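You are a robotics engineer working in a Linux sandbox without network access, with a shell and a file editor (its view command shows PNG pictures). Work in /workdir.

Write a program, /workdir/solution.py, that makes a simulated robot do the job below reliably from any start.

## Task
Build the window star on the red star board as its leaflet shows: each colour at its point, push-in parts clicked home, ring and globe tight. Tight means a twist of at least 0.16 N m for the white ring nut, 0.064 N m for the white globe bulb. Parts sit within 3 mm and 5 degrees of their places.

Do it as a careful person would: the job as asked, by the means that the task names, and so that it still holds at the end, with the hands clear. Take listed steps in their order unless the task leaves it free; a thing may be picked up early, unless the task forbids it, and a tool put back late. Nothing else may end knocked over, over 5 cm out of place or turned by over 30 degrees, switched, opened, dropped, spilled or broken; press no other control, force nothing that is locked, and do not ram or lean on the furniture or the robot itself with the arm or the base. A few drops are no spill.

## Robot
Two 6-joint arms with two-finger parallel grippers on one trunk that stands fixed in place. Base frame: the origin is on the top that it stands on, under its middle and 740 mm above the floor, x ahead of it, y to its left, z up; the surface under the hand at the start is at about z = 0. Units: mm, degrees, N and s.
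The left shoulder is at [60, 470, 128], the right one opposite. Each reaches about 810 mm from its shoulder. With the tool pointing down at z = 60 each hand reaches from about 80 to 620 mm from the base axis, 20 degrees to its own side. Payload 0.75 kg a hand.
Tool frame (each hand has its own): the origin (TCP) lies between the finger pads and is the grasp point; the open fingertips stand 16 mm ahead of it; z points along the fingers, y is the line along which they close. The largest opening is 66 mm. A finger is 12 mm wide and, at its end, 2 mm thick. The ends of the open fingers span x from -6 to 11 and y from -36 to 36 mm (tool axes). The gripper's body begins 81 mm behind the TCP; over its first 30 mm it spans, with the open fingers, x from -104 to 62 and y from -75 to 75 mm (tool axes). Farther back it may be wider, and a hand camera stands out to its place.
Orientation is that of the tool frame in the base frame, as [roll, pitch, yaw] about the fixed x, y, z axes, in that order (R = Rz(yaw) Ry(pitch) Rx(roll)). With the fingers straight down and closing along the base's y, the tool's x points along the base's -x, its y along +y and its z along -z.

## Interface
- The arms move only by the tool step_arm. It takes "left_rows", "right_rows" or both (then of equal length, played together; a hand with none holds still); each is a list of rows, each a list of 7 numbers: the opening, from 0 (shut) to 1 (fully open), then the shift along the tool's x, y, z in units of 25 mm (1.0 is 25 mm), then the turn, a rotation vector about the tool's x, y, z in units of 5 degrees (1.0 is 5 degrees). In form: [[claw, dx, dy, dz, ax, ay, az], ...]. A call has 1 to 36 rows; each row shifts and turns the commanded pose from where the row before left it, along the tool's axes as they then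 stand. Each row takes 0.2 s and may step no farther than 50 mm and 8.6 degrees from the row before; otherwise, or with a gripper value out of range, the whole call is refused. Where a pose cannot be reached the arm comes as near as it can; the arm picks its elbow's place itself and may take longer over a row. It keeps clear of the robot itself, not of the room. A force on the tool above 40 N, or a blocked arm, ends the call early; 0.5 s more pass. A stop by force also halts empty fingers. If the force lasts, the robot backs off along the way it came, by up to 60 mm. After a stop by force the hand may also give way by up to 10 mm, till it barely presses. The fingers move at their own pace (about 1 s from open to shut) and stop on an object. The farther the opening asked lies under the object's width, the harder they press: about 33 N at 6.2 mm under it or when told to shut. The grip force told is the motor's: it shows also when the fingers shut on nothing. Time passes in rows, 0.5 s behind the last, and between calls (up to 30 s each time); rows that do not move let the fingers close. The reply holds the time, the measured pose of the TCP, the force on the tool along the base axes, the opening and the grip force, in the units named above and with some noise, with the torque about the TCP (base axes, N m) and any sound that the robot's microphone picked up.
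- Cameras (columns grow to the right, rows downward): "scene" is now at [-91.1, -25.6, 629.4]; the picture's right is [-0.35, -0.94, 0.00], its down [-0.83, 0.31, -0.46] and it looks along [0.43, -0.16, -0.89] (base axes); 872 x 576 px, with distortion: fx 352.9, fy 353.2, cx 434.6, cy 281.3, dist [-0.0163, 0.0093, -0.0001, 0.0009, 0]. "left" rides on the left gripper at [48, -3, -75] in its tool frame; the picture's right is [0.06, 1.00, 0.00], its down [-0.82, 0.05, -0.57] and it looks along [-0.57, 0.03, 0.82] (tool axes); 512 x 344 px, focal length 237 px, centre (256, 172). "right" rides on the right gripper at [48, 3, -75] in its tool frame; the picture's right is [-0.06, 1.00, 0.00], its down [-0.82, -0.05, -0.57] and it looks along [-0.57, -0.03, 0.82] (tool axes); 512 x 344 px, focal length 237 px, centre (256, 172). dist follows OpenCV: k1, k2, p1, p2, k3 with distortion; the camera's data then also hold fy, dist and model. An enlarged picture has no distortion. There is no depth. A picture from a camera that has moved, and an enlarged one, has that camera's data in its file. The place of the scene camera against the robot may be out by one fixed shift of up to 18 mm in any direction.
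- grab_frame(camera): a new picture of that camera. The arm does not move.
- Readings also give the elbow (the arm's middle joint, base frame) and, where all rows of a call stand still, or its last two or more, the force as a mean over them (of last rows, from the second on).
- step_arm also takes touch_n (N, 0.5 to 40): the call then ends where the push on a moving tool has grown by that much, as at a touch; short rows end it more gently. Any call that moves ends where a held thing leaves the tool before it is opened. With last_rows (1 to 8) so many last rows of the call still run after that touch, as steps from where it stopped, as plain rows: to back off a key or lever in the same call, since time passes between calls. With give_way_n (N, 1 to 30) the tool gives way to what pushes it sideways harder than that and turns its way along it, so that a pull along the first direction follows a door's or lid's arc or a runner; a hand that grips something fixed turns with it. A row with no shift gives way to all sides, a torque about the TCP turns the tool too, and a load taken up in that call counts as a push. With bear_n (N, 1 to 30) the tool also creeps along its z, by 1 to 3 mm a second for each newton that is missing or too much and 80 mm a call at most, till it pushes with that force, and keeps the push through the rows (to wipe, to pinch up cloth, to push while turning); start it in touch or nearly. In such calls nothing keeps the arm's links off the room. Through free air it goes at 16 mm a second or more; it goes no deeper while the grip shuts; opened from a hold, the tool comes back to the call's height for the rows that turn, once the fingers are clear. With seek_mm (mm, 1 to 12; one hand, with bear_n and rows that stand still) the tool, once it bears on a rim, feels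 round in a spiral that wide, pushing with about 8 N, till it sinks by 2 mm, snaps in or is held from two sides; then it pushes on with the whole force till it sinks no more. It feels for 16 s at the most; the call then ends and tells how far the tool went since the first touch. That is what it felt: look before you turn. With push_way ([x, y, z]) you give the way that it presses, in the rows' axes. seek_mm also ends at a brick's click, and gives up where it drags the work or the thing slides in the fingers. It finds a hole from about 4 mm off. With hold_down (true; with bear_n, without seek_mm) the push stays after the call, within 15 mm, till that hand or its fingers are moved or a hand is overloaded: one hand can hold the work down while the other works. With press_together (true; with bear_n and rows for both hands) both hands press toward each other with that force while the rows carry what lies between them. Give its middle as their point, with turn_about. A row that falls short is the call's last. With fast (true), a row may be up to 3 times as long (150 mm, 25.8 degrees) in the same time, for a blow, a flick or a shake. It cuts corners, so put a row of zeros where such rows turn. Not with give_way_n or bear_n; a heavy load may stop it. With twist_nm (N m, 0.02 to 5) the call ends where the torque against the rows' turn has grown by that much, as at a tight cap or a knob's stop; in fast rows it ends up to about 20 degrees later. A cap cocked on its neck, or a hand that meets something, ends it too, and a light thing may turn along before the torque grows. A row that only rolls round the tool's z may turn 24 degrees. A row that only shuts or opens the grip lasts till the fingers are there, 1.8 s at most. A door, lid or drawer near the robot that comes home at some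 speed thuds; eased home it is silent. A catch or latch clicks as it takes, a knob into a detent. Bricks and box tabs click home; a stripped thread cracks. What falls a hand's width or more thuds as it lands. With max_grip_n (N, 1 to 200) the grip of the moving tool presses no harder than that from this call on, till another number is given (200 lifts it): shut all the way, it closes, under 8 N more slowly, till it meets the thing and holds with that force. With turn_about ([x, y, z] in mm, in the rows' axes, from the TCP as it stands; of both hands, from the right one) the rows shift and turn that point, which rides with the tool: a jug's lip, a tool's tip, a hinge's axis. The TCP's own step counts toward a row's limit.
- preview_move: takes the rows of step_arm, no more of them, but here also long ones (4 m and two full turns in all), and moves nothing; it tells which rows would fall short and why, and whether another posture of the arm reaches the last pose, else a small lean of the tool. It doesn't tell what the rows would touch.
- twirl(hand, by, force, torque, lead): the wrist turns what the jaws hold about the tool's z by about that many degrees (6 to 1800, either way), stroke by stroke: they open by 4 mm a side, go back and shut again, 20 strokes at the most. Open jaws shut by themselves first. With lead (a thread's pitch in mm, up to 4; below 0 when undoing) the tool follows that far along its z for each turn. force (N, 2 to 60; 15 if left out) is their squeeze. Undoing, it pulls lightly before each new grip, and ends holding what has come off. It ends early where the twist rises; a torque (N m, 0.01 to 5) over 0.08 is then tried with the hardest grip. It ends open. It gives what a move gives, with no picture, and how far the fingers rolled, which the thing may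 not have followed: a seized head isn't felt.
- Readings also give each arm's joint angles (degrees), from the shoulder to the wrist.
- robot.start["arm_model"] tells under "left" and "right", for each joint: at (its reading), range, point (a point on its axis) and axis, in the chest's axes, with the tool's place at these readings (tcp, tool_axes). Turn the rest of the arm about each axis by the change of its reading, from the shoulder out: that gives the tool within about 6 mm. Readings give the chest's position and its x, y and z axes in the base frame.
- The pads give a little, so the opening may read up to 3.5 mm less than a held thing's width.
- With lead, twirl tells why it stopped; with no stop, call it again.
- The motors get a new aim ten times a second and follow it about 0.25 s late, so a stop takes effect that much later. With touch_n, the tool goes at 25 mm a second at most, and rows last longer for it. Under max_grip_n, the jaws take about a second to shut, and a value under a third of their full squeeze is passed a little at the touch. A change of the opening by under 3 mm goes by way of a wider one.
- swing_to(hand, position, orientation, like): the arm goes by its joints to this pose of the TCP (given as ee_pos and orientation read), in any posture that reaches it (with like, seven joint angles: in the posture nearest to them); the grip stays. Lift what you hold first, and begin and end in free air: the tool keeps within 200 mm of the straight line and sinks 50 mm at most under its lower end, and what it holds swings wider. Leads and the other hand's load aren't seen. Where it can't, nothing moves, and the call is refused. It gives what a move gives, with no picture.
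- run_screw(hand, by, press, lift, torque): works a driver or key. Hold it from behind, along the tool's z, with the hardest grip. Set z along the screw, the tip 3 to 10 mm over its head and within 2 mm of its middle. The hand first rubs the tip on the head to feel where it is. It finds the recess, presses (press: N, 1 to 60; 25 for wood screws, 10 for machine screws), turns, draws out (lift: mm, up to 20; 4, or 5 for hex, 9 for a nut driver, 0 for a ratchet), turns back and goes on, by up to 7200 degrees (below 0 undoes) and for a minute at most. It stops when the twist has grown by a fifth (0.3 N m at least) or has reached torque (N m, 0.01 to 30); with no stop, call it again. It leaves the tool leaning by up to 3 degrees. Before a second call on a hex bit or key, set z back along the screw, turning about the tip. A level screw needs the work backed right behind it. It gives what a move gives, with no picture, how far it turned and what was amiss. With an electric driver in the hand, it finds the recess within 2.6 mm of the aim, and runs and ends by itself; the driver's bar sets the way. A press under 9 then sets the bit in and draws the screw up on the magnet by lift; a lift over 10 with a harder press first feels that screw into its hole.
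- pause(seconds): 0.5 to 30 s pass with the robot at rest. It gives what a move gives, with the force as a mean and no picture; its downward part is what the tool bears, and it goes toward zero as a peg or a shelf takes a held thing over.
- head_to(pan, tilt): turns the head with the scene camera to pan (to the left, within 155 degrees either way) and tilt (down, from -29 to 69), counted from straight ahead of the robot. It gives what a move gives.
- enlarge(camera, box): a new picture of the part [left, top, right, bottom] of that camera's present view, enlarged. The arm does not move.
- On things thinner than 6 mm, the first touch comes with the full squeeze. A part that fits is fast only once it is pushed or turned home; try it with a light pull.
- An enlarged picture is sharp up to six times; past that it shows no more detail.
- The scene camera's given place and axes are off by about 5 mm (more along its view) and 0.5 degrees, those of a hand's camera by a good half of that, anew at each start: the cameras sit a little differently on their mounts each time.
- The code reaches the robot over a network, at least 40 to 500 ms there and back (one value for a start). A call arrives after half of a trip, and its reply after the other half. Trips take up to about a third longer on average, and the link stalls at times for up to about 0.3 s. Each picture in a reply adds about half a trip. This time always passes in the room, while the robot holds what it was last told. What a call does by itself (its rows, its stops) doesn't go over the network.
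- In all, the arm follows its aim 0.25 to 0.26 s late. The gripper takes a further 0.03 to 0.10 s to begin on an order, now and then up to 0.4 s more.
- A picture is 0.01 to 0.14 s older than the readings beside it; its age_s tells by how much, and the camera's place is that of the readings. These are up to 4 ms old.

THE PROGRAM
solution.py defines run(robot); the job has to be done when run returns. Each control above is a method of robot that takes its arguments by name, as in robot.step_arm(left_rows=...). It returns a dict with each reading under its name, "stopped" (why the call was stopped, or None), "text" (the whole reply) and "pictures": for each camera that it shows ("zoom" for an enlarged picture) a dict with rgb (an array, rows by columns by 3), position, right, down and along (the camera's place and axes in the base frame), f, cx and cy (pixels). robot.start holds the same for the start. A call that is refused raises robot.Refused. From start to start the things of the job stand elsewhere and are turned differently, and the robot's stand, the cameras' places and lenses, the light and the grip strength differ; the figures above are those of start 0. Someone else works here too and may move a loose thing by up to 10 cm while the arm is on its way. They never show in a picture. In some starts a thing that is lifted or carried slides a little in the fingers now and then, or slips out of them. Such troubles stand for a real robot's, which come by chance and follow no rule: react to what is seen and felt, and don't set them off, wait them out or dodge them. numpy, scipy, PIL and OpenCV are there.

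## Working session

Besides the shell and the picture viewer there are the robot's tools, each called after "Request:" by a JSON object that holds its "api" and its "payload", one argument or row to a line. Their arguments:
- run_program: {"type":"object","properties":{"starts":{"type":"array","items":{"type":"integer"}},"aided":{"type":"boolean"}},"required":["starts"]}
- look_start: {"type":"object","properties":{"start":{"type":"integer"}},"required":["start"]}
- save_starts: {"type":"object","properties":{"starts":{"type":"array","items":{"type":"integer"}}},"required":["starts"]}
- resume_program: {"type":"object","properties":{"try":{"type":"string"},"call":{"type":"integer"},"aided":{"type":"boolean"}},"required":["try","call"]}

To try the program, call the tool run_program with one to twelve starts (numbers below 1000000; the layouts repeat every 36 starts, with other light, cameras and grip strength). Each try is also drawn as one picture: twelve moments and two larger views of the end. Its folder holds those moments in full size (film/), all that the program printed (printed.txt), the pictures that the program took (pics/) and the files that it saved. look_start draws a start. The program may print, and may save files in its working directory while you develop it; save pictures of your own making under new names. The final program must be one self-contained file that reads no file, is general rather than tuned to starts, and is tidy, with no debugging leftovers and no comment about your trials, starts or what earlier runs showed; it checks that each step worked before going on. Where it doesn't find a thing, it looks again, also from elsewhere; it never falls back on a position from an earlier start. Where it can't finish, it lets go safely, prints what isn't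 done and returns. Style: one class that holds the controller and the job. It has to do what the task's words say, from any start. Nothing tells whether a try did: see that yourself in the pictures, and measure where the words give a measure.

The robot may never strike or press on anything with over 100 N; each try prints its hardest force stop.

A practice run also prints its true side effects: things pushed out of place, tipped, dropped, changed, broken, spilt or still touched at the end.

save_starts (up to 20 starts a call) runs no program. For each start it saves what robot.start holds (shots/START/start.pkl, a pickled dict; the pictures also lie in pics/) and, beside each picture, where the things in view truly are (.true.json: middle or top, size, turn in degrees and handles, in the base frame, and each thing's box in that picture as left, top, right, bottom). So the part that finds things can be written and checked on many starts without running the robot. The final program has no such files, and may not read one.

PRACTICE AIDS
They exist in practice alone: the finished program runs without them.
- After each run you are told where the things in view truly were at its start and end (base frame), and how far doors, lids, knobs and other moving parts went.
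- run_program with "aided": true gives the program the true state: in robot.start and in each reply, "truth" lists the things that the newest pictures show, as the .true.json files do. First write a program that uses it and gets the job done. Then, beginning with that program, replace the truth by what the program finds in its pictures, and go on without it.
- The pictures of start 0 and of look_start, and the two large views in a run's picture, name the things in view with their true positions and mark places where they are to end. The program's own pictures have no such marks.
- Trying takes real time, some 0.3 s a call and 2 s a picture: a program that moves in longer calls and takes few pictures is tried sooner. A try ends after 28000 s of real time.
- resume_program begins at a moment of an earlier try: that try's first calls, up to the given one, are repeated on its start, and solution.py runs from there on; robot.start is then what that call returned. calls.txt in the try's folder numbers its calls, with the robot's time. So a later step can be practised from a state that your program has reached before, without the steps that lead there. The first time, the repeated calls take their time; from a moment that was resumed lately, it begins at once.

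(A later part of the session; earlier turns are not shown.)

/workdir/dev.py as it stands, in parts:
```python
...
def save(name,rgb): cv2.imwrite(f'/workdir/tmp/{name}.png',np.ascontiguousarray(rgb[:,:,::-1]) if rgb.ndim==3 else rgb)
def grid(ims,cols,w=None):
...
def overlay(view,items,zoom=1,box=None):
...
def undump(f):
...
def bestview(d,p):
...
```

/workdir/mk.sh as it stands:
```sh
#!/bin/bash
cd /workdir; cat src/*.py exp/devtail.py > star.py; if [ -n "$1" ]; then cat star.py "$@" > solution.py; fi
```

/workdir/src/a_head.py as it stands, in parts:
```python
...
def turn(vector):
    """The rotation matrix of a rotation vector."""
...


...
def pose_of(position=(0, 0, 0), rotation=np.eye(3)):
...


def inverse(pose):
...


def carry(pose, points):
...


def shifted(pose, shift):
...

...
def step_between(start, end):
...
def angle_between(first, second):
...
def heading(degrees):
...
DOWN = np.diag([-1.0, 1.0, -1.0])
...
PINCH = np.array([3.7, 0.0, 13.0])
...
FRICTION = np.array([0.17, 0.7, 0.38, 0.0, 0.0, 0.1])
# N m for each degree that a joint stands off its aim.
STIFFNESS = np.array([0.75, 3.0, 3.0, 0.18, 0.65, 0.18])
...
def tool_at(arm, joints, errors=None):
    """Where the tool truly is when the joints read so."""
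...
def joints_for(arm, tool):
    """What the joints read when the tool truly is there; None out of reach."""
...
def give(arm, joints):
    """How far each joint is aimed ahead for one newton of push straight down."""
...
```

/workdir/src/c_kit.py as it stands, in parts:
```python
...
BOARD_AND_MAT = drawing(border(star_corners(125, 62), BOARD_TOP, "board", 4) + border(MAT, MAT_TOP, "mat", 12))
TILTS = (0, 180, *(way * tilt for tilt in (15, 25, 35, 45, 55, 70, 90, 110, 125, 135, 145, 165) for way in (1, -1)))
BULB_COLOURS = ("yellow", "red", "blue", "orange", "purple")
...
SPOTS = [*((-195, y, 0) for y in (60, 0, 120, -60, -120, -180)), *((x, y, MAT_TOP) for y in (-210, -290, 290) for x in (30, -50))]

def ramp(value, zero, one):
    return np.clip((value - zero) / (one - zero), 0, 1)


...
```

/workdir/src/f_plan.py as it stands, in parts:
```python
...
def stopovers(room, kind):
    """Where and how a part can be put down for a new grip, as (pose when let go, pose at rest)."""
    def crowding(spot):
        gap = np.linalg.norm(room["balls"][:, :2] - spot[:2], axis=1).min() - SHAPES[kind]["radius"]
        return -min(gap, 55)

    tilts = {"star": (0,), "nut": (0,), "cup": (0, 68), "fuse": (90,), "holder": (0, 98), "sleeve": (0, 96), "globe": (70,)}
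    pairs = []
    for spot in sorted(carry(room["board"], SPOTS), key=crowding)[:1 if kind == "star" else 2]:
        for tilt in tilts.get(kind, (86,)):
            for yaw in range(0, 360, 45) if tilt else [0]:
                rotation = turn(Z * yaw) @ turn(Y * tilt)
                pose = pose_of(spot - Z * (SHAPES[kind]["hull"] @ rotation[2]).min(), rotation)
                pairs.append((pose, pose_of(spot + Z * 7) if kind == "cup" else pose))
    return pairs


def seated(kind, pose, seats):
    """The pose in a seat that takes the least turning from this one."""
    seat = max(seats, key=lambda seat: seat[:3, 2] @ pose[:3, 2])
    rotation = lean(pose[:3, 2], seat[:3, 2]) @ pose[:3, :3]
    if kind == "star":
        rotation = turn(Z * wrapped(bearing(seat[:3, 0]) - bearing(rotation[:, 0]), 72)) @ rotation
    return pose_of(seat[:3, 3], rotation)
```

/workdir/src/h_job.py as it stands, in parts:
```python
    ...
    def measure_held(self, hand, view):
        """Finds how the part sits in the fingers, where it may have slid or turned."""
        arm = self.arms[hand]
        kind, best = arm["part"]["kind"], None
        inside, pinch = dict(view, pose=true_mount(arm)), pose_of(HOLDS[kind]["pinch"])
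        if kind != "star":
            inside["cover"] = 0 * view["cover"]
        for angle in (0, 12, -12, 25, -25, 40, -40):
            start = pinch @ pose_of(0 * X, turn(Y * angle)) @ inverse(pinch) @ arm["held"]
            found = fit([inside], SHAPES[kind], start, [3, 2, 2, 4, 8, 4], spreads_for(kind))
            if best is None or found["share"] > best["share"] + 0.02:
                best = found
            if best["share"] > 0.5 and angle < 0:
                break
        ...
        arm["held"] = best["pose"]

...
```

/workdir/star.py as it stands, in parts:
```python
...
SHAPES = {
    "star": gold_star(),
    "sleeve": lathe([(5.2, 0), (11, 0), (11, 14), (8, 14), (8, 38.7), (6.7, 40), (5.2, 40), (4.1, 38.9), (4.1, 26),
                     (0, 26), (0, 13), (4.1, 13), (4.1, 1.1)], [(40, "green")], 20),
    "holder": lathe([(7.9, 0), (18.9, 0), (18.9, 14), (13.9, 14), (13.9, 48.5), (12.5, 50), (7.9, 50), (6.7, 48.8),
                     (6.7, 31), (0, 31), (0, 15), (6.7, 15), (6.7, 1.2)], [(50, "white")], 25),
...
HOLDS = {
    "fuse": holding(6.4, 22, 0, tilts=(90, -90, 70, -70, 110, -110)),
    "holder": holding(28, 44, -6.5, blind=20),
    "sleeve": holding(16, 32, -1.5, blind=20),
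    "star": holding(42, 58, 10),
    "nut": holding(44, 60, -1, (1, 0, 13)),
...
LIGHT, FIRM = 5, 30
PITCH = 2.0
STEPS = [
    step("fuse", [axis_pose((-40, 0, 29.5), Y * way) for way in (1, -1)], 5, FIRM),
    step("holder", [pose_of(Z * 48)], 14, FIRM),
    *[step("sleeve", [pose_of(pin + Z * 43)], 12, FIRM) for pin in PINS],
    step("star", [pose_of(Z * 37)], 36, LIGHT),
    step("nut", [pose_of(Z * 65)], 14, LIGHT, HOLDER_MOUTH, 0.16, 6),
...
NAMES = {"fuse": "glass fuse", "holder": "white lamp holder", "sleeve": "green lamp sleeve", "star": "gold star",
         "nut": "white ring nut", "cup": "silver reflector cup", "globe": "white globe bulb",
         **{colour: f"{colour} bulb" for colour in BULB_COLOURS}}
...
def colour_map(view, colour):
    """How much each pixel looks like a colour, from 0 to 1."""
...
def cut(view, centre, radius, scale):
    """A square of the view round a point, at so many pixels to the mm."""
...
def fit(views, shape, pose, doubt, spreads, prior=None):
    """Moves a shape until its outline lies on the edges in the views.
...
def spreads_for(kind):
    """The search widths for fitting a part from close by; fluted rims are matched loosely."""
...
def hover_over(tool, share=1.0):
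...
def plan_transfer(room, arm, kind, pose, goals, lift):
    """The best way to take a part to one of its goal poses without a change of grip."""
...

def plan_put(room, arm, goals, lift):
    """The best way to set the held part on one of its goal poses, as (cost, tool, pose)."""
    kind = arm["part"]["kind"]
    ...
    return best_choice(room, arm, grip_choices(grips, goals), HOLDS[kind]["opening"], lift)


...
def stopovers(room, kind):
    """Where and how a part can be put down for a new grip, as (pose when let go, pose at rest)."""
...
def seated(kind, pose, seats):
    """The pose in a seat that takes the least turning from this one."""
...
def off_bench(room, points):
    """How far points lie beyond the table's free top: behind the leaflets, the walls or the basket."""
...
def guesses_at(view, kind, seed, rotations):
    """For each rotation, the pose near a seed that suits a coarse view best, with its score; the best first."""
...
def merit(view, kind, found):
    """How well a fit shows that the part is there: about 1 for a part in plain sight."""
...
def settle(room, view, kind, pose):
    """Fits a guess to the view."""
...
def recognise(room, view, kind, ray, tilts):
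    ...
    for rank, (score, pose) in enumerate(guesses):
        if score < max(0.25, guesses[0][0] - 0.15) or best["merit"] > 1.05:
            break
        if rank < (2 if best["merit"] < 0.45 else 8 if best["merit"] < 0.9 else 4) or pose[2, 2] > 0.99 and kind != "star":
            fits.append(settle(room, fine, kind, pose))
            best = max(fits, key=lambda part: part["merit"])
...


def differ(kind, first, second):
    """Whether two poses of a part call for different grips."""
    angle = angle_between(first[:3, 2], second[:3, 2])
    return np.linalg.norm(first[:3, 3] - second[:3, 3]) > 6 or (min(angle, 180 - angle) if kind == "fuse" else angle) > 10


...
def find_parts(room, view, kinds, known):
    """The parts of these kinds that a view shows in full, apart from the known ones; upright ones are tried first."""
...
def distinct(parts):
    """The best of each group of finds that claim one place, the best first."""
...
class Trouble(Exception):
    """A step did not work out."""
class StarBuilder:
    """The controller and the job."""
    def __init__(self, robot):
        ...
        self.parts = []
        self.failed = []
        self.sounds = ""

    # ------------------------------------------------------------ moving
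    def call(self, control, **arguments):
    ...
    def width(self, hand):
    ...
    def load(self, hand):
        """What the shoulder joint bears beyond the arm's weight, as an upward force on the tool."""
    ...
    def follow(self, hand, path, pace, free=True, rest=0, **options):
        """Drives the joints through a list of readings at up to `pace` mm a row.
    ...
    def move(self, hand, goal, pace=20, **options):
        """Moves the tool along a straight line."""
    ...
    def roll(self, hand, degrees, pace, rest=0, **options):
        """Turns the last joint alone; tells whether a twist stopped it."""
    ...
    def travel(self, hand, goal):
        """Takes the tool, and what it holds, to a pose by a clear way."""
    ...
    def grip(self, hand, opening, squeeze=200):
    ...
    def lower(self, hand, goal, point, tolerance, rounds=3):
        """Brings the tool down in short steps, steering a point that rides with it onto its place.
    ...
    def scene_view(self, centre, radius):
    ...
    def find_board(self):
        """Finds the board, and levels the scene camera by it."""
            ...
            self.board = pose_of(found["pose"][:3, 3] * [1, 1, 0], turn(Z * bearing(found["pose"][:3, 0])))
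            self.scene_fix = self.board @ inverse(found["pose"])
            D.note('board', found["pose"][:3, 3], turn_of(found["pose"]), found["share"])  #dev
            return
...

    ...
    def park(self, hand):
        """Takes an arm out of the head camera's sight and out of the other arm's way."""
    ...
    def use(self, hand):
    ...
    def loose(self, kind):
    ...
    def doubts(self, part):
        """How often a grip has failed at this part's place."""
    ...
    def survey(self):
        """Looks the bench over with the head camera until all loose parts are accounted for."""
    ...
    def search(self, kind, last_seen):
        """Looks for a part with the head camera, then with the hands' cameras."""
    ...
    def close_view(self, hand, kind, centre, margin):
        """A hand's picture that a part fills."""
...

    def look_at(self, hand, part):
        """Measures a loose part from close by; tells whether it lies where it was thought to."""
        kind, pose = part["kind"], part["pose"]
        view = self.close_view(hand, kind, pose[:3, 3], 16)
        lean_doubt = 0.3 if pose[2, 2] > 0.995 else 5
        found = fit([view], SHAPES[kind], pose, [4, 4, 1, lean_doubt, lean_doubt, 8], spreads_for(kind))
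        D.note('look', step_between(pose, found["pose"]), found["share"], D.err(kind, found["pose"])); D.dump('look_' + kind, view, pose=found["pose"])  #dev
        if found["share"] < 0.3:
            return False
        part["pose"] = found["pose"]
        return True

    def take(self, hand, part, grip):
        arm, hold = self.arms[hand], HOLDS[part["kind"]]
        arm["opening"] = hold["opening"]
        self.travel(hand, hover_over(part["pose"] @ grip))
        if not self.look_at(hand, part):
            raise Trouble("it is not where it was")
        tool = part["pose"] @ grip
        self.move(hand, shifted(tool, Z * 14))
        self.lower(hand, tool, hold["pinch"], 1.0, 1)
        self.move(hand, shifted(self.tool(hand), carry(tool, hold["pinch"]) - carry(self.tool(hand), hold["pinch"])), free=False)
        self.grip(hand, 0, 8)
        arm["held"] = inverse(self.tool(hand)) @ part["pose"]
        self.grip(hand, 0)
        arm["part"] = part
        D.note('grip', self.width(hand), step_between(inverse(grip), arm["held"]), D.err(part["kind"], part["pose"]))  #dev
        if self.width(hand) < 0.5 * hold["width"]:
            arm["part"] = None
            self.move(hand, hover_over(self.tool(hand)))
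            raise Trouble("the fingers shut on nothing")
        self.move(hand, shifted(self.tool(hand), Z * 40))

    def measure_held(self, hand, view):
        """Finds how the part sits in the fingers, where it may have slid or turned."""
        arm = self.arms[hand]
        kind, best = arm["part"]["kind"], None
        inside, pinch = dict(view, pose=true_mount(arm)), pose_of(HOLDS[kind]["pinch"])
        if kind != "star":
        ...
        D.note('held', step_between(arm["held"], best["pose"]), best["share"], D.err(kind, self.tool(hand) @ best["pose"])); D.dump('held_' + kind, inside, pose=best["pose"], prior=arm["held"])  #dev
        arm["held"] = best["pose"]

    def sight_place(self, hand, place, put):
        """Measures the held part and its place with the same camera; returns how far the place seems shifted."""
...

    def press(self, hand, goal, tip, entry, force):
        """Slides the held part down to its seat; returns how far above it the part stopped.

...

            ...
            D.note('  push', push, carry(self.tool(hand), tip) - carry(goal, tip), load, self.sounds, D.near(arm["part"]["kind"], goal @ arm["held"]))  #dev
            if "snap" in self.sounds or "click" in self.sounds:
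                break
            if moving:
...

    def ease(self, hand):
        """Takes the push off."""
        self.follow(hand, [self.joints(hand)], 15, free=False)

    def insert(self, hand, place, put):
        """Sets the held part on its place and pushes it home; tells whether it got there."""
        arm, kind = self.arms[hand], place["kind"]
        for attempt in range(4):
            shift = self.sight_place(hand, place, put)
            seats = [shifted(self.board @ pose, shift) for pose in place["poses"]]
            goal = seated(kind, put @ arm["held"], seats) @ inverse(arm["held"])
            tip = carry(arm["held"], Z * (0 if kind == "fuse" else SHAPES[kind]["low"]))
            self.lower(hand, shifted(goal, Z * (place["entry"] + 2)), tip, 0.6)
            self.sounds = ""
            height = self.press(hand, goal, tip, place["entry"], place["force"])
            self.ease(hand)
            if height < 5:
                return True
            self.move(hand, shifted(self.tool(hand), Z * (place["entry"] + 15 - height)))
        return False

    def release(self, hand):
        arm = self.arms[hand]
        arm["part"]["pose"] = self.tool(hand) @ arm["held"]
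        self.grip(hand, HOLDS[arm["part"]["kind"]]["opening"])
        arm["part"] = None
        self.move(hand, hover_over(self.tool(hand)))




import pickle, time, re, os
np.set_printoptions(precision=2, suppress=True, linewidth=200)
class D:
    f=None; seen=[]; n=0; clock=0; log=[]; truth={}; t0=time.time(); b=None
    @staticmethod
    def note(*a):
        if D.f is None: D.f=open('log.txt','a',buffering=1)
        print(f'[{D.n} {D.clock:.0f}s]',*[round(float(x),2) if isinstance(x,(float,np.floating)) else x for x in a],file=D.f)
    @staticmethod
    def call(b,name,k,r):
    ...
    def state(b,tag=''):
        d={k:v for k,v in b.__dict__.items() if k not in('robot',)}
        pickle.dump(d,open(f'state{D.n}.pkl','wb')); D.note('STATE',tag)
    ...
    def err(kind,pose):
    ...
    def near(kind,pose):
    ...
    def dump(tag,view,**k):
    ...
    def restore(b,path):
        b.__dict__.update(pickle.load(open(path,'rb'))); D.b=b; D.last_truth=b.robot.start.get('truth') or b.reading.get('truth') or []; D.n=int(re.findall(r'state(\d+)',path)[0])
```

View /workdir/start0/pics/000_scene.png

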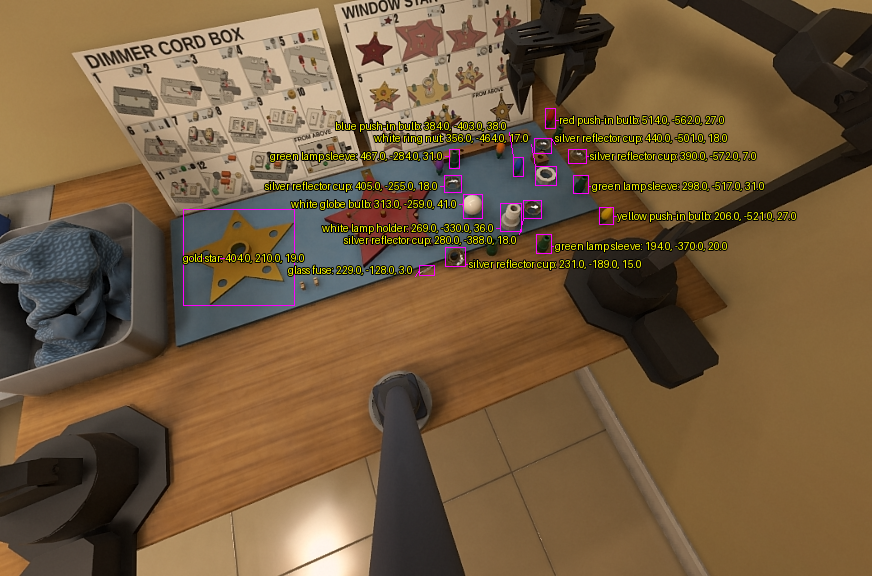

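```bash
cd /workdir && cp src/h_job.py tmp/h_job_old.py && python - <<'EOF'
import re
p='src/fb_find.py'; s=open(p).read()
s=s.replace('''def differ(kind, first, second):''','''def refit(view, kind, pose):
    """Fits a part to a close view, near the pose that it is thought to have; returns (merit, pose)."""
    reach, lean_doubt = 190 if kind == "star" else 44, 0.3 if abs(pose[2, 2]) > 0.995 else 5
    guess = guesses_at(cut(view, pose[:3, 3], reach, 70 / reach), kind, pose[:3, 3], [pose[:3, :3]])[0][1]
    found = fit([view], SHAPES[kind], guess, [4, 4, 1, lean_doubt, lean_doubt, 8], spreads_for(kind))
    shift = np.linalg.norm(found["pose"][:3, 3] - pose[:3, 3])
    return merit(view, kind, found) - 0.02 * max(shift - 3, 0), seated(kind, pose, [found["pose"]])


def differ(kind, first, second):''')
s=s.replace("second[:3, 3]) > 6 or","second[:3, 3]) > 8 or")
open(p,'w').write(s)

p='src/h_job.py'; s=open(p).read()
a=s.index('    def look_at'); b=s.index('    def measure_held')
s=s[:a]+'''    def look_at(self, hand, part):
        """Measures a part from close by; returns (merit, pose)."""
        kind = part["kind"]
        view = self.close_view(hand, kind, part["pose"][:3, 3], 20)
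        score, pose = max((refit(view, kind, pose) for pose in (part["pose"], *part["others"])), key=lambda found: found[0])
        D.note('look', kind, step_between(part["pose"], pose), score, D.err(kind, pose)); D.dump('look_' + kind, view, pose=pose, prior=part["pose"])  #dev
        return score, pose

    def take(self, hand, part, grip):
        """Picks a part up; returns False instead if it lies so that another grip is called for."""
        arm, hold, planned = self.arms[hand], HOLDS[part["kind"]], part["pose"]
        arm["opening"] = hold["opening"]
        self.failed.append(planned @ grip)
        self.travel(hand, hover_over(planned @ grip))
        score, pose = self.look_at(hand, part)
        if score < 0.5:
            raise Trouble("the part is not where it was")
        part.update(pose=pose, others=[], merit=1.0)
        if differ(part["kind"], planned, pose):
            self.failed.pop()
            return False
        tool = pose @ grip
        self.move(hand, shifted(tool, Z * 14))
        self.lower(hand, tool, hold["pinch"], 1.0, 1)
        miss = carry(tool, hold["pinch"]) - carry(self.tool(hand), hold["pinch"])
        self.move(hand, shifted(self.tool(hand), miss - Z * min(self.doubts(part) - 1, 2)), free=False)
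        self.grip(hand, 0, 8)
        arm["held"] = inverse(self.tool(hand)) @ pose
        self.grip(hand, 0)
        D.note('grip', self.width(hand), step_between(inverse(grip), arm["held"]), D.err(part["kind"], part["pose"]))  #dev
        if not 0.6 * hold["width"] < self.width(hand) < hold["width"] + 6:
            raise Trouble("the fingers did not close on the part")
        arm["part"] = part
        self.move(hand, shifted(self.tool(hand), Z * 40))
        self.failed.pop()
        return True

'''+s[b:]
s=s.replace('''        arm["held"] = best["pose"]

''','''        if best["share"] < 0.2:
            raise Trouble("the part cannot be made out in the fingers")
        arm["held"] = best["pose"]

''')
a=s.index('    def ease')
s=s[:a]+'''    def ease(self, hand):
        """Takes the push off."""
        self.arms[hand]["lead"] = np.zeros(6)
        self.follow(hand, [self.joints(hand)], 15, free=False)

    def release(self, hand):
        arm = self.arms[hand]
        part, arm["part"] = arm["part"], None
        part["pose"] = self.tool(hand) @ arm["held"]
        self.grip(hand, HOLDS[part["kind"]]["opening"])
        self.move(hand, hover_over(self.tool(hand)))

    def insert(self, hand, place, put):
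        """Sets the held part on its place, pushes it home and lets go."""
        arm, kind, entry = self.arms[hand], place["kind"], place["entry"]
        part, planned = arm["part"], arm["held"]
        for attempt in range(6):
            shift = self.sight_place(hand, place, put) + 0.7 * math.sqrt(max(attempt - 1, 0)) * heading(137 * (attempt + len(self.failed)))
            seats = [shifted(self.board @ pose, shift) for pose in place["poses"]]
            if differ(kind, planned, arm["held"]):
                put, planned = plan_put(self.room(part), arm, seats, entry + 22)[1], arm["held"]
                if put is None:
                    break
                continue
            goal = seated(kind, put @ arm["held"], seats) @ inverse(arm["held"])
            tip = carry(arm["held"], Z * (0 if kind == "fuse" else SHAPES[kind]["low"]))
            self.lower(hand, shifted(goal, Z * (entry + 2)), tip, 0.6)
            self.sounds = ""
            height = self.press(hand, goal, tip, entry, place["force"])
            self.ease(hand)
            D.note('PRESSED', kind, attempt, height, self.sounds)  #dev
            if height < 5 and (place["force"] == LIGHT or self.clicked()):
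                part.update(placed=True, place=place, turned=0.0)
                self.release(hand)
                part["pose"] = goal @ arm["held"]
                return
            self.move(hand, shifted(self.tool(hand), Z * (entry + 15 - height)))
        self.failed += [put] * (put is not None)
        raise Trouble("the part does not go home")

    def set_down(self, hand, put, goal):
        """Puts the held part down on the bench."""
        arm, kind = self.arms[hand], self.arms[hand]["part"]["kind"]
        self.travel(hand, shifted(put, Z * 25))
        tool = seated(kind, put @ arm["held"], [goal]) @ inverse(arm["held"])
        self.lower(hand, shifted(tool, Z * 4), PINCH, 2.0, 1)
        self.sounds = ""
        self.press(hand, tool, PINCH, 2, 2.5)
        self.ease(hand)
        self.release(hand)

    def put_aside(self, hand):
        arm = self.arms[hand]
        room = self.room(arm["part"])
        _, put, goal = plan_put(room, arm, [pose for pose, _ in stopovers(room, arm["part"]["kind"])], 25)
        if put is None:
            put = pose_of(stopovers(room, "nut")[0][0][:3, 3], DOWN)
            lowest = min(carry(put @ arm["held"], SHAPES[arm["part"]["kind"]]["hull"])[:, 2].min(), put[2, 3] - 16)
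            put = shifted(put, Z * (put[2, 3] - 6 - lowest))
            goal = put @ arm["held"]
        self.set_down(hand, put, goal)

    # ------------------------------------------------------------ screwing

    def twist(self, hand):
        return self.reading[f"{hand}_moment"][2]

    def tighten(self, hand, twist):
        """Turns on in small steps until the part withstands a twist; tells whether it does."""
        self.grip(hand, 0)
        for _ in range(16):
            self.roll(hand, 0.8, 10, rest=3)
            D.note('  tighten', self.joints(hand)[5], self.twist(hand))  #dev
            if self.twist(hand) > twist:
                self.call("pause", seconds=1.0)
                if self.twist(hand) > twist:
                    return True
        return False

    def screw(self, hand, part):
        """Turns a part down its thread, stroke by stroke, until it is tight."""
        arm, hold, place = self.arms[hand], HOLDS[part["kind"]], part["place"]
        self.use(hand)
        for _ in range(9):
            sunk = min(part["turned"] / 360 * PITCH, place["thread"])
            joints = joints_for(arm, pose_of(part["pose"][:3, 3] + Z * (hold["height"] + hold["pinch"][2] - sunk), DOWN))
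            tool = tool_at(arm, np.r_[joints[:5], -160 * arm["side"]])
            arm["opening"] = hold["opening"]
            if np.abs(step_between(self.tool(hand), tool)).max() > 12:
                self.travel(hand, shifted(tool, Z * 30))
            miss = step_between(self.tool(hand), tool)
            if np.linalg.norm(miss[:2]) > 1 or abs(miss[2]) > 2.5:
                self.lower(hand, tool, hold["pinch"], 0.7, 2)
            self.ease(hand)
            self.grip(hand, 0, 15)
            if self.width(hand) < 0.8 * hold["width"]:
                part["placed"] = False
                raise Trouble("the part has come off its thread")
            joints = self.joints(hand)
            self.follow(hand, [joints + give(arm, joints) * 5], 48, free=False)
            stopped = self.roll(hand, 305, 10, twist_nm=0.11)
            part["turned"] += (self.joints(hand)[5] - joints[5]) * arm["side"]
            D.note('stroke', stopped, part["turned"], self.width(hand), self.twist(hand), step_between(tool, self.tool(hand))[:3], D.near(part["kind"], part["pose"]))  #dev
            tight = stopped and self.tighten(hand, 2 * place["twist"] + WRIST_DRAG)
            if tight and part["turned"] / 360 * PITCH < 0.6 * place["thread"]:
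                self.roll(hand, (joints[5] - self.joints(hand)[5]) * arm["side"] - 10, 10)
                tight, part["turned"] = False, 0.0
            self.ease(hand)
            self.grip(hand, hold["opening"])
            if tight:
                part.update(tight=True, pose=shifted(part["pose"], -Z * place["thread"]))
                self.move(hand, hover_over(self.tool(hand)))
                return
            self.roll(hand, (joints[5] - self.joints(hand)[5]) * arm["side"], 23)
        part["placed"] = False
        raise Trouble("the thread does not take")

    # ------------------------------------------------------------ the order of work

    def plan_move(self, part, pose, goals, lift):
        """The best way for either hand to take a part from a pose to one of these goals."""
        room, best = self.room(part), {"cost": math.inf}
        for hand, bias in (("right", 0), ("left", 2)):
            if best["cost"] > 6:
                plan = plan_transfer(room, self.arms[hand], part["kind"], pose, goals, lift)
                if plan["cost"] + bias < best["cost"]:
                    best = dict(plan, cost=plan["cost"] + bias, hand=hand, part=part, rest=None)
        return best

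    def plan_stopover(self, part, onward):
        """The best way to put a part down elsewhere; onward gives the cost of going on from there."""
        best = {"cost": math.inf}
        for pose, rest in stopovers(self.room(part), part["kind"]):
            plan = self.plan_move(part, part["pose"], [pose], 25)
            if plan["cost"] + 4 < best["cost"]:
                best = min(best, dict(plan, cost=plan["cost"] + 4 + onward(rest), rest=rest), key=cost_of)
        return best

    def choose(self, place):
        """The best next move towards filling a place: straight there, by a stopover, or clearing a neighbour away."""
        def straight(part, pose):
            return self.plan_move(part, pose, goals, place["entry"] + 22)

        def trusted(plan):
            return plan["cost"] + (20 * max(0.85 - plan["part"]["merit"], 0) + 2 * self.doubts(plan["part"]) if "part" in plan else 0)

        goals, best = [self.board @ pose for pose in place["poses"]], {"cost": math.inf}
        parts = sorted(self.loose(place["kind"]), key=lambda part: np.linalg.norm(part["pose"][:3, 3] - goals[0][:3, 3]))
        for part in parts:
            if trusted(best) > 3:
                best = min(best, straight(part, part["pose"]), key=trusted)
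        for part in parts:
            if best["cost"] > 14:
                best = min(best, self.plan_stopover(part, lambda rest: straight(part, rest)["cost"]), key=trusted)
        others = [other for other in self.parts if not other["placed"] and other["kind"] not in ("star", place["kind"])]
        for other in sorted(others, key=lambda other: np.linalg.norm(other["pose"][:3, 3] - parts[0]["pose"][:3, 3]))[:3]:
            if math.isinf(best["cost"]):
                best = self.plan_stopover(other, lambda rest: angle_between(rest[:3, 2], Z) / 10)
        if math.isinf(best["cost"]):
            self.failed += [pose_of(part["pose"][:3, 3]) for part in parts]
            raise Trouble("no hand can get at the part")
        return best

    def advance(self, place):
        """Makes one move towards filling a place."""
        kind = place["kind"]
        if not self.loose(kind):
            raise Trouble("the part is nowhere to be seen")
        plan = self.choose(place)
        hand, part = plan["hand"], plan["part"]
        self.last_seen = part["pose"][:3, 3]
        D.note('PLAN', part["kind"], hand, plan["cost"], part["pose"][:3, 3], 'tilts', *[round(angle_between(a[:3, 2], -Z)) for a in (-part["pose"], part["pose"] @ plan["grip"], plan["put"])], 'rest', None if plan["rest"] is None else plan["rest"][:3, 3], 'merit', part["merit"], len(part["others"]))  #dev
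        self.use(hand)
        if not self.take(hand, part, plan["grip"]):
            return
        if plan["rest"] is None:
            self.insert(hand, place, plan["put"])
            self.look_at(hand, part)
        else:
            self.set_down(hand, plan["put"], plan["goal"])
            part["pose"] = plan["rest"]

    def free_hands(self):
        """Puts down what is still held, opens the fingers and lifts them clear."""
        for hand, arm in self.arms.items():
            for _ in range(3):
                try:
                    if arm["part"] and self.width(hand) > 0.25 * HOLDS[arm["part"]["kind"]]["width"]:
                        self.move(hand, shifted(self.tool(hand), Z * 20))
                        self.put_aside(hand)
                    elif arm["part"]:
                        arm["part"], self.last_seen = None, self.tool(hand)[:3, 3]
                    if self.tool(hand)[2, 3] < 150:
                        self.grip(hand, max(arm["opening"], self.width(hand) + 12))
                        self.move(hand, hover_over(self.tool(hand)))
                    break
                except Trouble as trouble:
                    print(f"While freeing the {hand} hand: {trouble}.")

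    def part_on(self, place):
        return next((part for part in self.parts if part["placed"] and part["place"] is place), None)

    def done(self, place):
        part = self.part_on(place)
        return part is not None and (place["twist"] is None or part.get("tight", False))

    def fill(self, place):
        """Works on a place until it is done; after any trouble it looks the bench over and goes on."""
        troubled = False
        for _ in range(16):
            try:
                if troubled and self.part_on(place) is None:
                    self.search(place["kind"], self.last_seen)
                troubled = False
                if self.part_on(place) is None:
                    self.advance(place)
                elif not self.done(place):
                    self.screw("right", self.part_on(place))
            except Trouble as trouble:
                print(f"{NAMES[place['kind']]}: {trouble}.")
                D.note('TROUBLE', place["kind"], trouble)  #dev
                troubled = True
                self.free_hands()
            if self.done(place):
                D.state(self, f'DONE {place["kind"]} {D.near(place["kind"], self.part_on(place)["pose"])}')  #dev
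                return
        raise Trouble(f"gave up on the {NAMES[place['kind']]}")

    def build(self):
        try:
            for hand in self.arms:
                self.park(hand)
            if self.board is None:  #dev
                self.find_board()
            self.survey()
            for place in STEPS:
                if not self.done(place):
                    self.fill(place)
        except Trouble as trouble:
            print(f"Stopped: {trouble}.")
        self.free_hands()
        for hand in self.arms:
            try:
                self.park(hand)
            except Trouble as trouble:
                print(f"The {hand} hand could not be parked: {trouble}.")
        missing = Counter(NAMES[place["kind"]] for place in STEPS if not self.done(place))
        print("Not done: " + ", ".join(f"{count} {name}" for name, count in missing.items()) if missing else "The star is built.")


def run(robot):
    StarBuilder(robot).build()
'''
s=s.replace('''            if "snap" in self.sounds or "click" in self.sounds:
''','''            if self.clicked():
''')
s=s.replace('''    def press(self''','''    def clicked(self):
        return "snap" in self.sounds or "click" in self.sounds

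    def press(self''')
open(p,'w').write(s)

p='src/f_plan.py'; s=open(p).read()
s=s.replace('''def plan_put(''','''def cost_of(plan):
    return plan["cost"]


def plan_put(''')
open(p,'w').write(s)
p='src/a_head.py'; s=open(p).read()
s=s.replace('''# N m for each degree''','''# The twist, in N m, that the last joint reads when it turns freely.
WRIST_DRAG = 0.15
# N m for each degree''')
open(p,'w').write(s)
p='src/g_control.py'; s=open(p).read()
s=s.replace('''        self.failed = []
''','''        self.failed = []
        self.last_seen = None
''')
s=s.replace('''            self.scene_fix = self.board @ inverse(found["pose"])
''','''            self.scene_fix, self.last_seen = self.board @ inverse(found["pose"]), self.board[:3, 3]
''')
open(p,'w').write(s)
p='exp/devtail.py'; s=open(p).read()
s+='''    @staticmethod
    def parts(b):
        D.note('SURVEY',len(b.parts),'; '.join(f"{p['kind']} {p['pose'][:3,3].round().astype(int)} m{p['merit']:.2f} t{angle_between(Z,p['pose'][:3,2]):.0f}{'+'*len(p['others'])}" for p in b.parts if not p['placed']))
        D.state(b,'survey')
'''
s=s.replace("d={k:v for k,v in b.__dict__.items() if k not in('robot',)}","d={k:v for k,v in b.__dict__.items() if k not in('robot',)}; d['_steps']=STEPS")
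s=s.replace("b.__dict__.update(pickle.load(open(path,'rb'))); D.b=b;","b.__dict__.update(pickle.load(open(path,'rb'))); old=b.__dict__.pop('_steps',[]); [p.update(place=STEPS[[q is p['place'] for q in old].index(True)]) for p in b.parts if 'place' in p]; D.b=b;")
open(p,'w').write(s)
EOF
cat > exp/plan1.py <<'EOF'
import sys,time,os; sys.path[:0]=['/workdir']; os.chdir('/workdir/tmp')
from dev import *
import star as S, collections
class R: pass
for s in sys.argv[1:]:
    f=f'/workdir/data/p{s}.pkl'
    d=survey(s)
    if not os.path.exists(f):
        room=dict(board=d['board'],deck=23); P=[]
        for i,v in enumerate(d['views']):
            sure=[p for p in P if p['merit']>.88]; need=collections.Counter(q['kind'] for q in S.STEPS)-collections.Counter(q['kind'] for q in sure)
            P=S.distinct(P+S.find_parts(room,v,[k for k in need if (k=='star')==(i==0)],sure))
        pickle.dump(P,open(f,'wb'))
    P=pickle.load(open(f,'rb')); r=R(); r.start=pickle.load(open(f'/workdir/shots/{s}/start.pkl','rb')); b=S.StarBuilder(r); b.board=d['board']
    need=collections.Counter(q['kind'] for q in S.STEPS)
    for p in P:
        need[p['kind']]-=1
        if need[p['kind']]>=0 or p['merit']>.88: b.parts.append(p)
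    off=d['board'][:3,3]-[373.3,-84.7,0]
    for a in b.arms.values(): a['errors'][9:12]=off
    out=[]; T=time.time()
    for place in S.STEPS:
        for k in range(4):
            if not b.loose(place['kind']): out.append('NO '+place['kind']); break
            t=time.time()
            try: plan=b.choose(place)
            except S.Trouble as e: out.append(f"FAIL {place['kind']}"); break
            part=plan['part']; tl=[round(S.angle_between(a[:3,2],-S.Z)) for a in (-part['pose'],part['pose']@plan['grip'],plan['put'])]
            if plan['cost']>6 or plan['hand']=='left': out.append(f"{part['kind']}:{plan['hand'][0]}{plan['cost']:.0f}{tl}{'>' if plan['rest'] is not None else ''}({time.time()-t:.0f}s)")
            if plan['rest'] is None: part.update(placed=True,place=place,pose=plan['goal']); break
            part['pose']=plan['rest']
    print(s,f'{time.time()-T:.0f}s',' '.join(out),flush=True)
EOF
./mk.sh; (python exp/plan1.py 0 1 2 3 4 5 > tmp/o1 2>&1 & python exp/plan1.py 6 7 8 9 10 11 > tmp/o2 2>&1; wait; cat tmp/o1 tmp/o2)
```

```text
0 11s star:l8[0, 25, 25](0s)
1 2s fuse:l7[90, 0, 0]>(0s) star:l8[0, 25, 25](0s)
2 2s star:l8[0, 25, 25](0s)
3 2s star:l8[0, 25, 25](0s) NO globe
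4 2s star:l8[0, 25, 25](0s)
5 18s star:l8[0, 25, 25](0s) blue:r18[75, 15, 4]>(2s) blue:r9[86, 31, 55](0s)
6 9s holder:r28[98, 12, 12]>(2s) holder:r17[98, 53, 45](2s) sleeve:r26[96, 14, 14]>(2s) sleeve:r20[96, 51, 45](2s) star:l8[0, 25, 25](0s) red:r10[87, 32, 55](0s)
7 4s sleeve:r26[95, 19, 14]>(2s) sleeve:r13[96, 41, 55](0s) star:l8[0, 25, 25](0s)
8 2s star:l8[0, 25, 25](0s) cup:r6[30, 17, 25](0s)
9 4s star:l7[0, 35, 35](0s) yellow:r7[0, 15, 15](0s) blue:r15[73, 17, 4]>(2s) blue:r9[86, 31, 55](0s)
10 8s sleeve:r26[95, 15, 14]>(2s) sleeve:r20[96, 51, 45](2s) star:l8[0, 25, 25](0s) blue:r6[0, 0, 0](0s) purple:r15[73, 17, 4]>(2s) purple:r9[86, 31, 55](0s)
11 16s star:l8[0, 25, 25](0s) FAIL globe
```

```bash
cd /workdir && python - <<'EOF'
p='src/f_plan.py'; s=open(p).read()
a=s.index('    tilts = {"star": (0,)'); b=s.index('def seated')
s=s[:a]+'''    def lying(spot, yaw, tilt):
        rotation = turn(Z * yaw) @ turn(Y * tilt)
        return pose_of(spot - Z * (SHAPES[kind]["hull"] @ rotation[2]).min(), rotation)

    return [(lying(spot, yaw, let_go), lying(spot, yaw, at_rest))
            for spot in sorted(carry(room["board"], SPOTS), key=crowding)[:1 if kind == "star" else 2]
            for let_go, at_rest in SETTLES[kind].items() for yaw in (range(0, 360, 45) if let_go else [0])]


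'''+s[b:]
open(p,'w').write(s)
p='src/c_kit.py'; s=open(p).read()
s=s.replace("(15, 25, 35, 45, 55, 70, 90, 110, 125, 135, 145, 165)","(15, 25, 35, 45, 55, 62, 70, 90, 110, 125, 135, 145, 155, 165)")
s=s.replace('''

def ramp(''','''# The angles from the upright at which a part may be let go there, each with the angle at which it comes to rest.
SETTLES = {"star": {0: 0}, "nut": {0: 0}, "cup": {0: 0, 45: 0, 90: 90}, "fuse": {90: 90}, "holder": {0: 0, 98: 98},
           "sleeve": {0: 0, 96: 96}, "globe": {70: 70, 130: 70}, **{colour: {86: 86} for colour in BULB_COLOURS}}


def ramp(''',1)
open(p,'w').write(s)
EOF
./mk.sh; (python exp/plan1.py 5 6 7 > tmp/o1 2>&1 & python exp/plan1.py 10 11 > tmp/o2 2>&1; wait; cat tmp/o1 tmp/o2); python exp/det1.py 3 7 11
```

```text
5 22s star:l8[0, 25, 25](0s) blue:r18[75, 15, 4]>(3s) blue:r9[86, 31, 55](0s)
6 10s holder:r26[98, 12, 12]>(3s) holder:r16[98, 36, 62](3s) sleeve:r18[96, 14, 14]>(2s) sleeve:r11[96, 34, 62](0s) star:l8[0, 25, 25](0s) red:r10[87, 32, 55](0s)
7 4s sleeve:r24[95, 19, 14]>(2s) sleeve:r11[96, 34, 62](0s) star:l8[0, 25, 25](0s)
10 8s sleeve:r19[95, 15, 14]>(2s) sleeve:r12[96, 34, 62](0s) star:l8[0, 25, 25](0s) blue:r6[0, 0, 0](0s) purple:r15[73, 17, 4]>(3s) purple:r9[86, 31, 55](0s)
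11 24s star:l8[0, 25, 25](0s) globe:r13[180, 35, 15]>(5s)
3 10.3s {'whi': 9, 'gla': 45, 'sil': 6, 'gre': 1} 19 fus 1.06 e0 t0/60; cup 0.95 e1 t36/36+ MISSED [('globe', [508.0, -422.0, 41.0])] Counter({'globe': 1})
7 15.7s {'whi': 17, 'gre': 2, 'sil': 14, 'gla': 62} 20 sle 1.20 e1 t95/95; sle 1.09 e1 t0/0+; cup 0.93 e1 t44/45+; cup 0.92 e2 t0/0+; fus 0.86 e3 t0/39 MISSED [] Counter()
11 9.3s {'whi': 4, 'sil': 4, 'gla': 42} 20 glo 1.15 e1 t180/180+; fus 1.06 e1 t0/150 MISSED [] Counter()
holder [1.22 1.23 1.25 1.28]; red [1.06 1.08 1.17 1.17]; star [1.16 1.16 1.16 1.16]; cup [0.92 0.94 1.08 1.16]; yellow [1.07 1.08 1.14 1.16]; sleeve [0.99 1.07 1.1  1.2 ]; purple [1.08 1.08 1.08 1.15]; blue [0.99 1.   1.   1.06]; fuse [0.86 0.9  1.06 1.06]; nut [1.01 1.01 1.03 1.06]; orange [1.03 1.03 1.05 1.05]; globe [0.78 0.81 0.96 1.15]; 
```

View /workdir/tmp/a.png

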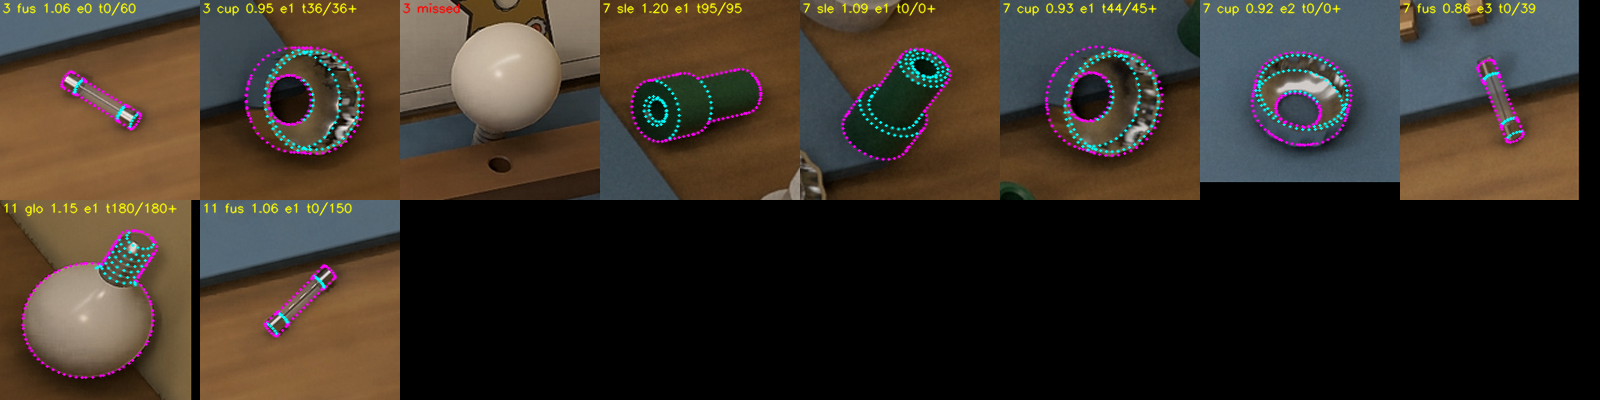

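```bash
cd /workdir && cat > tmp/t.py <<'EOF'
import sys,time,os; sys.path[:0]=['/workdir']; os.chdir('/workdir/tmp')
from dev import *
import star as S
ims=[]
for s in (3,7):
    d=survey(s); room=dict(board=d['board'],deck=23); t=[t for t in d['truth'] if t['kind']=='globe'][0]; v=bestview(d,t['p']); S.D.seen.clear()
    S.find_parts(room,v,['globe'],[])
    for c,u,p,b in S.D.seen:
        if np.linalg.norm(p-t['p'])<90: print(u,(p-t['p']).round(),round(b['merit'],2),(b['pose'][:3,3]-t['p']).round() if 'pose' in b else '')
    p=S.settle(room,v,'globe',S.pose_of(t['p'])); print('true',p['merit'],p['pose'][:3,3]-t['p'],S.off_bench(room,S.carry(p['pose'],S.SHAPES['globe']['hull'])).max())
    print(S.guesses_at(S.cut(v,t['p'],62,1),'globe',t['p'],[np.eye(3)])[0][0])
    ims+=[overlay(v,[(S.SHAPES['globe'],p['pose'])],box=(t['p'],70,400)),overlay(dict(v,rgb=np.dstack([S.colour_map(v,'white')*255]*3)),[],box=(t['p'],70,400))]
save('a',grid(ims,4))
EOF
python tmp/t.py
```

```text
True [ 18. -16. -26.] 0.91 [ 2. -1.  0.]
False [ 18. -16. -26.] 0.49 [ 28. -22. -13.]
true 0.9172353305886838 [ 1.52 -0.86  0.  ] -32.0993356953681
1.0767974
True [ 18. -14. -26.] 0.73 [ 1. -1.  0.]
False [ 18. -14. -26.] 0.73 [ 1. -1.  0.]
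true 0.733763819916152 [ 1.45 -0.57  0.  ] -32.146901171717886
1.0975119
```

View /workdir/tmp/a.png

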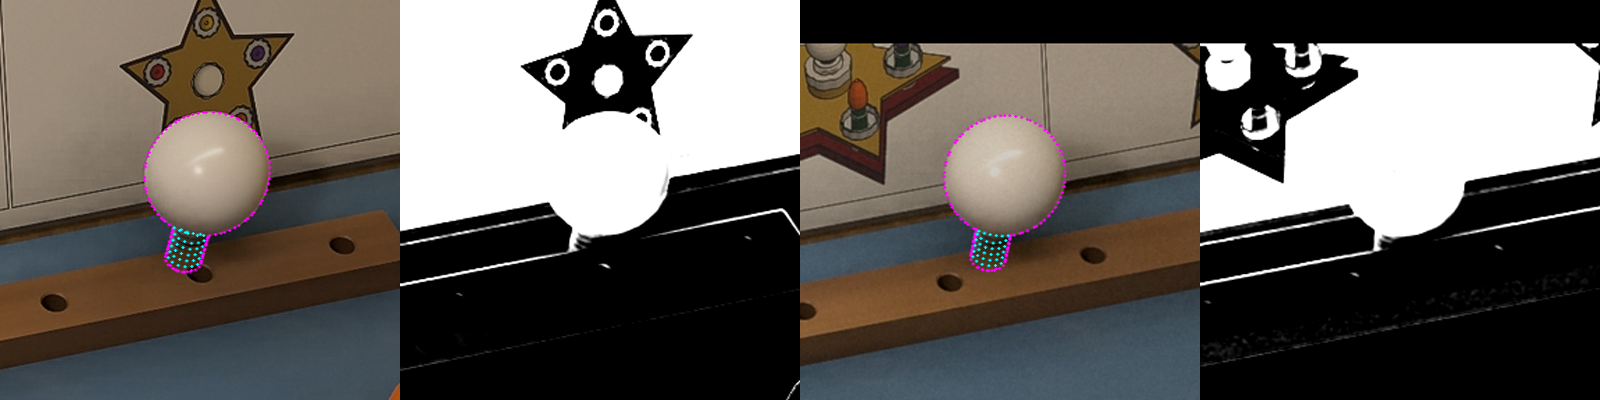

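```bash
cd /workdir && python - <<'EOF'
p='src/fb_find.py'; s=open(p).read()
a=s.index('        if score < max(0.25, guesses'); b=s.index('            fits.append(settle')
s=s[:a]+'''        if score < 0.25 or best["merit"] > 1.05:
            break
        promising = rank < (2 if best["merit"] < 0.45 else 8 if best["merit"] < 0.9 else 4) and score > guesses[0][0] - 0.15
        if promising or pose[2, 2] > 0.99 and kind != "star":
'''+s[b:]
open(p,'w').write(s)
p='src/h_job.py'; s=open(p).read()
s=s.replace('''            self.survey()
            for place in STEPS:''','''                D.dump('leaflet', self.scene_view(carry(self.board, (215, -400, 70)), 70))  #dev
            self.survey()
            for place in STEPS:''')
open(p,'w').write(s)
EOF
./mk.sh; /usr/bin/time -v python exp/det1.py 3 2>&1 | egrep "Maximum res|^3"; rm data/p3.pkl; cat > tmp/t.py <<'EOF'
import sys,time,os; sys.path[:0]=['/workdir']; os.chdir('/workdir/tmp')
from dev import *
import star as S, resource
ims=[]
for f in ('runs/010_start2/v0033_held_fuse.pkl','runs/015_start2/v0031_held_fuse.pkl'):
    d=undump('/workdir/'+f); v=d['view']
    for sh in (S.SHAPES['fuse'],dict(S.SHAPES['fuse'],paint=[(99,'any')])):
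        r=S.fit([v],sh,d.get('prior',d['pose']),[3,2,2,4,8,4],S.spreads_for('fuse')); print(r['share'],S.step_between(d['pose'],r['pose']))
        ims.append(overlay(v,[(sh,r['pose'])],box=(r['pose'][:3,3],25,400)))
save('a',grid(ims,4)); print(resource.getrusage(0).ru_maxrss)
EOF
python tmp/t.py; free -m
```

```text
0.6323719025629305 [-2.08  0.09  3.38 -0.02 -6.79  0.62]
0.7029674454301994 [ 0.12  0.   -0.2  -0.    0.42 -0.02]
0.6738762510275599 [-1.56  0.07  2.65 -0.   -5.07  0.73]
0.7388007258616022 [ 0.    0.   -0.   -0.    0.06 -0.02]
162656
               total        used        free      shared  buff/cache   available
Mem:            3984         389        3403          13         415        3594
Swap:              0           0           0
```

View /workdir/tmp/a.png

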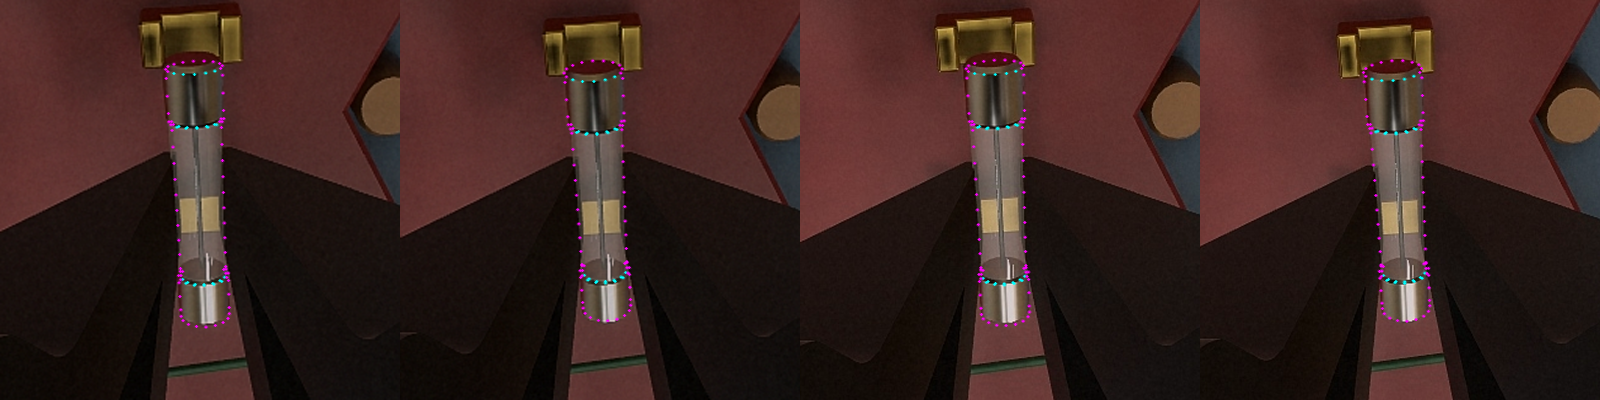

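```bash
cd /workdir && python - <<'EOF'
p='src/h_job.py'; s=open(p).read()
s=s.replace('''        kind, best = arm["part"]["kind"], None
''','''        kind, best = arm["part"]["kind"], None
        shape = dict(SHAPES[kind], paint=[(0, "any")]) if kind == "fuse" else SHAPES[kind]
''')
s=s.replace("found = fit([inside], SHAPES[kind], start,","found = fit([inside], shape, start,")
open(p,'w').write(s)
EOF
echo > exp/none.py; ./mk.sh exp/none.py; python -c "import solution"; python exp/det1.py 3 | head -1
```

```text
3 8.6s {'whi': 4, 'gla': 45, 'sil': 6, 'gre': 1} 20 fus 1.06 e0 t0/60; cup 0.95 e1 t36/36+ MISSED [] Counter()
```

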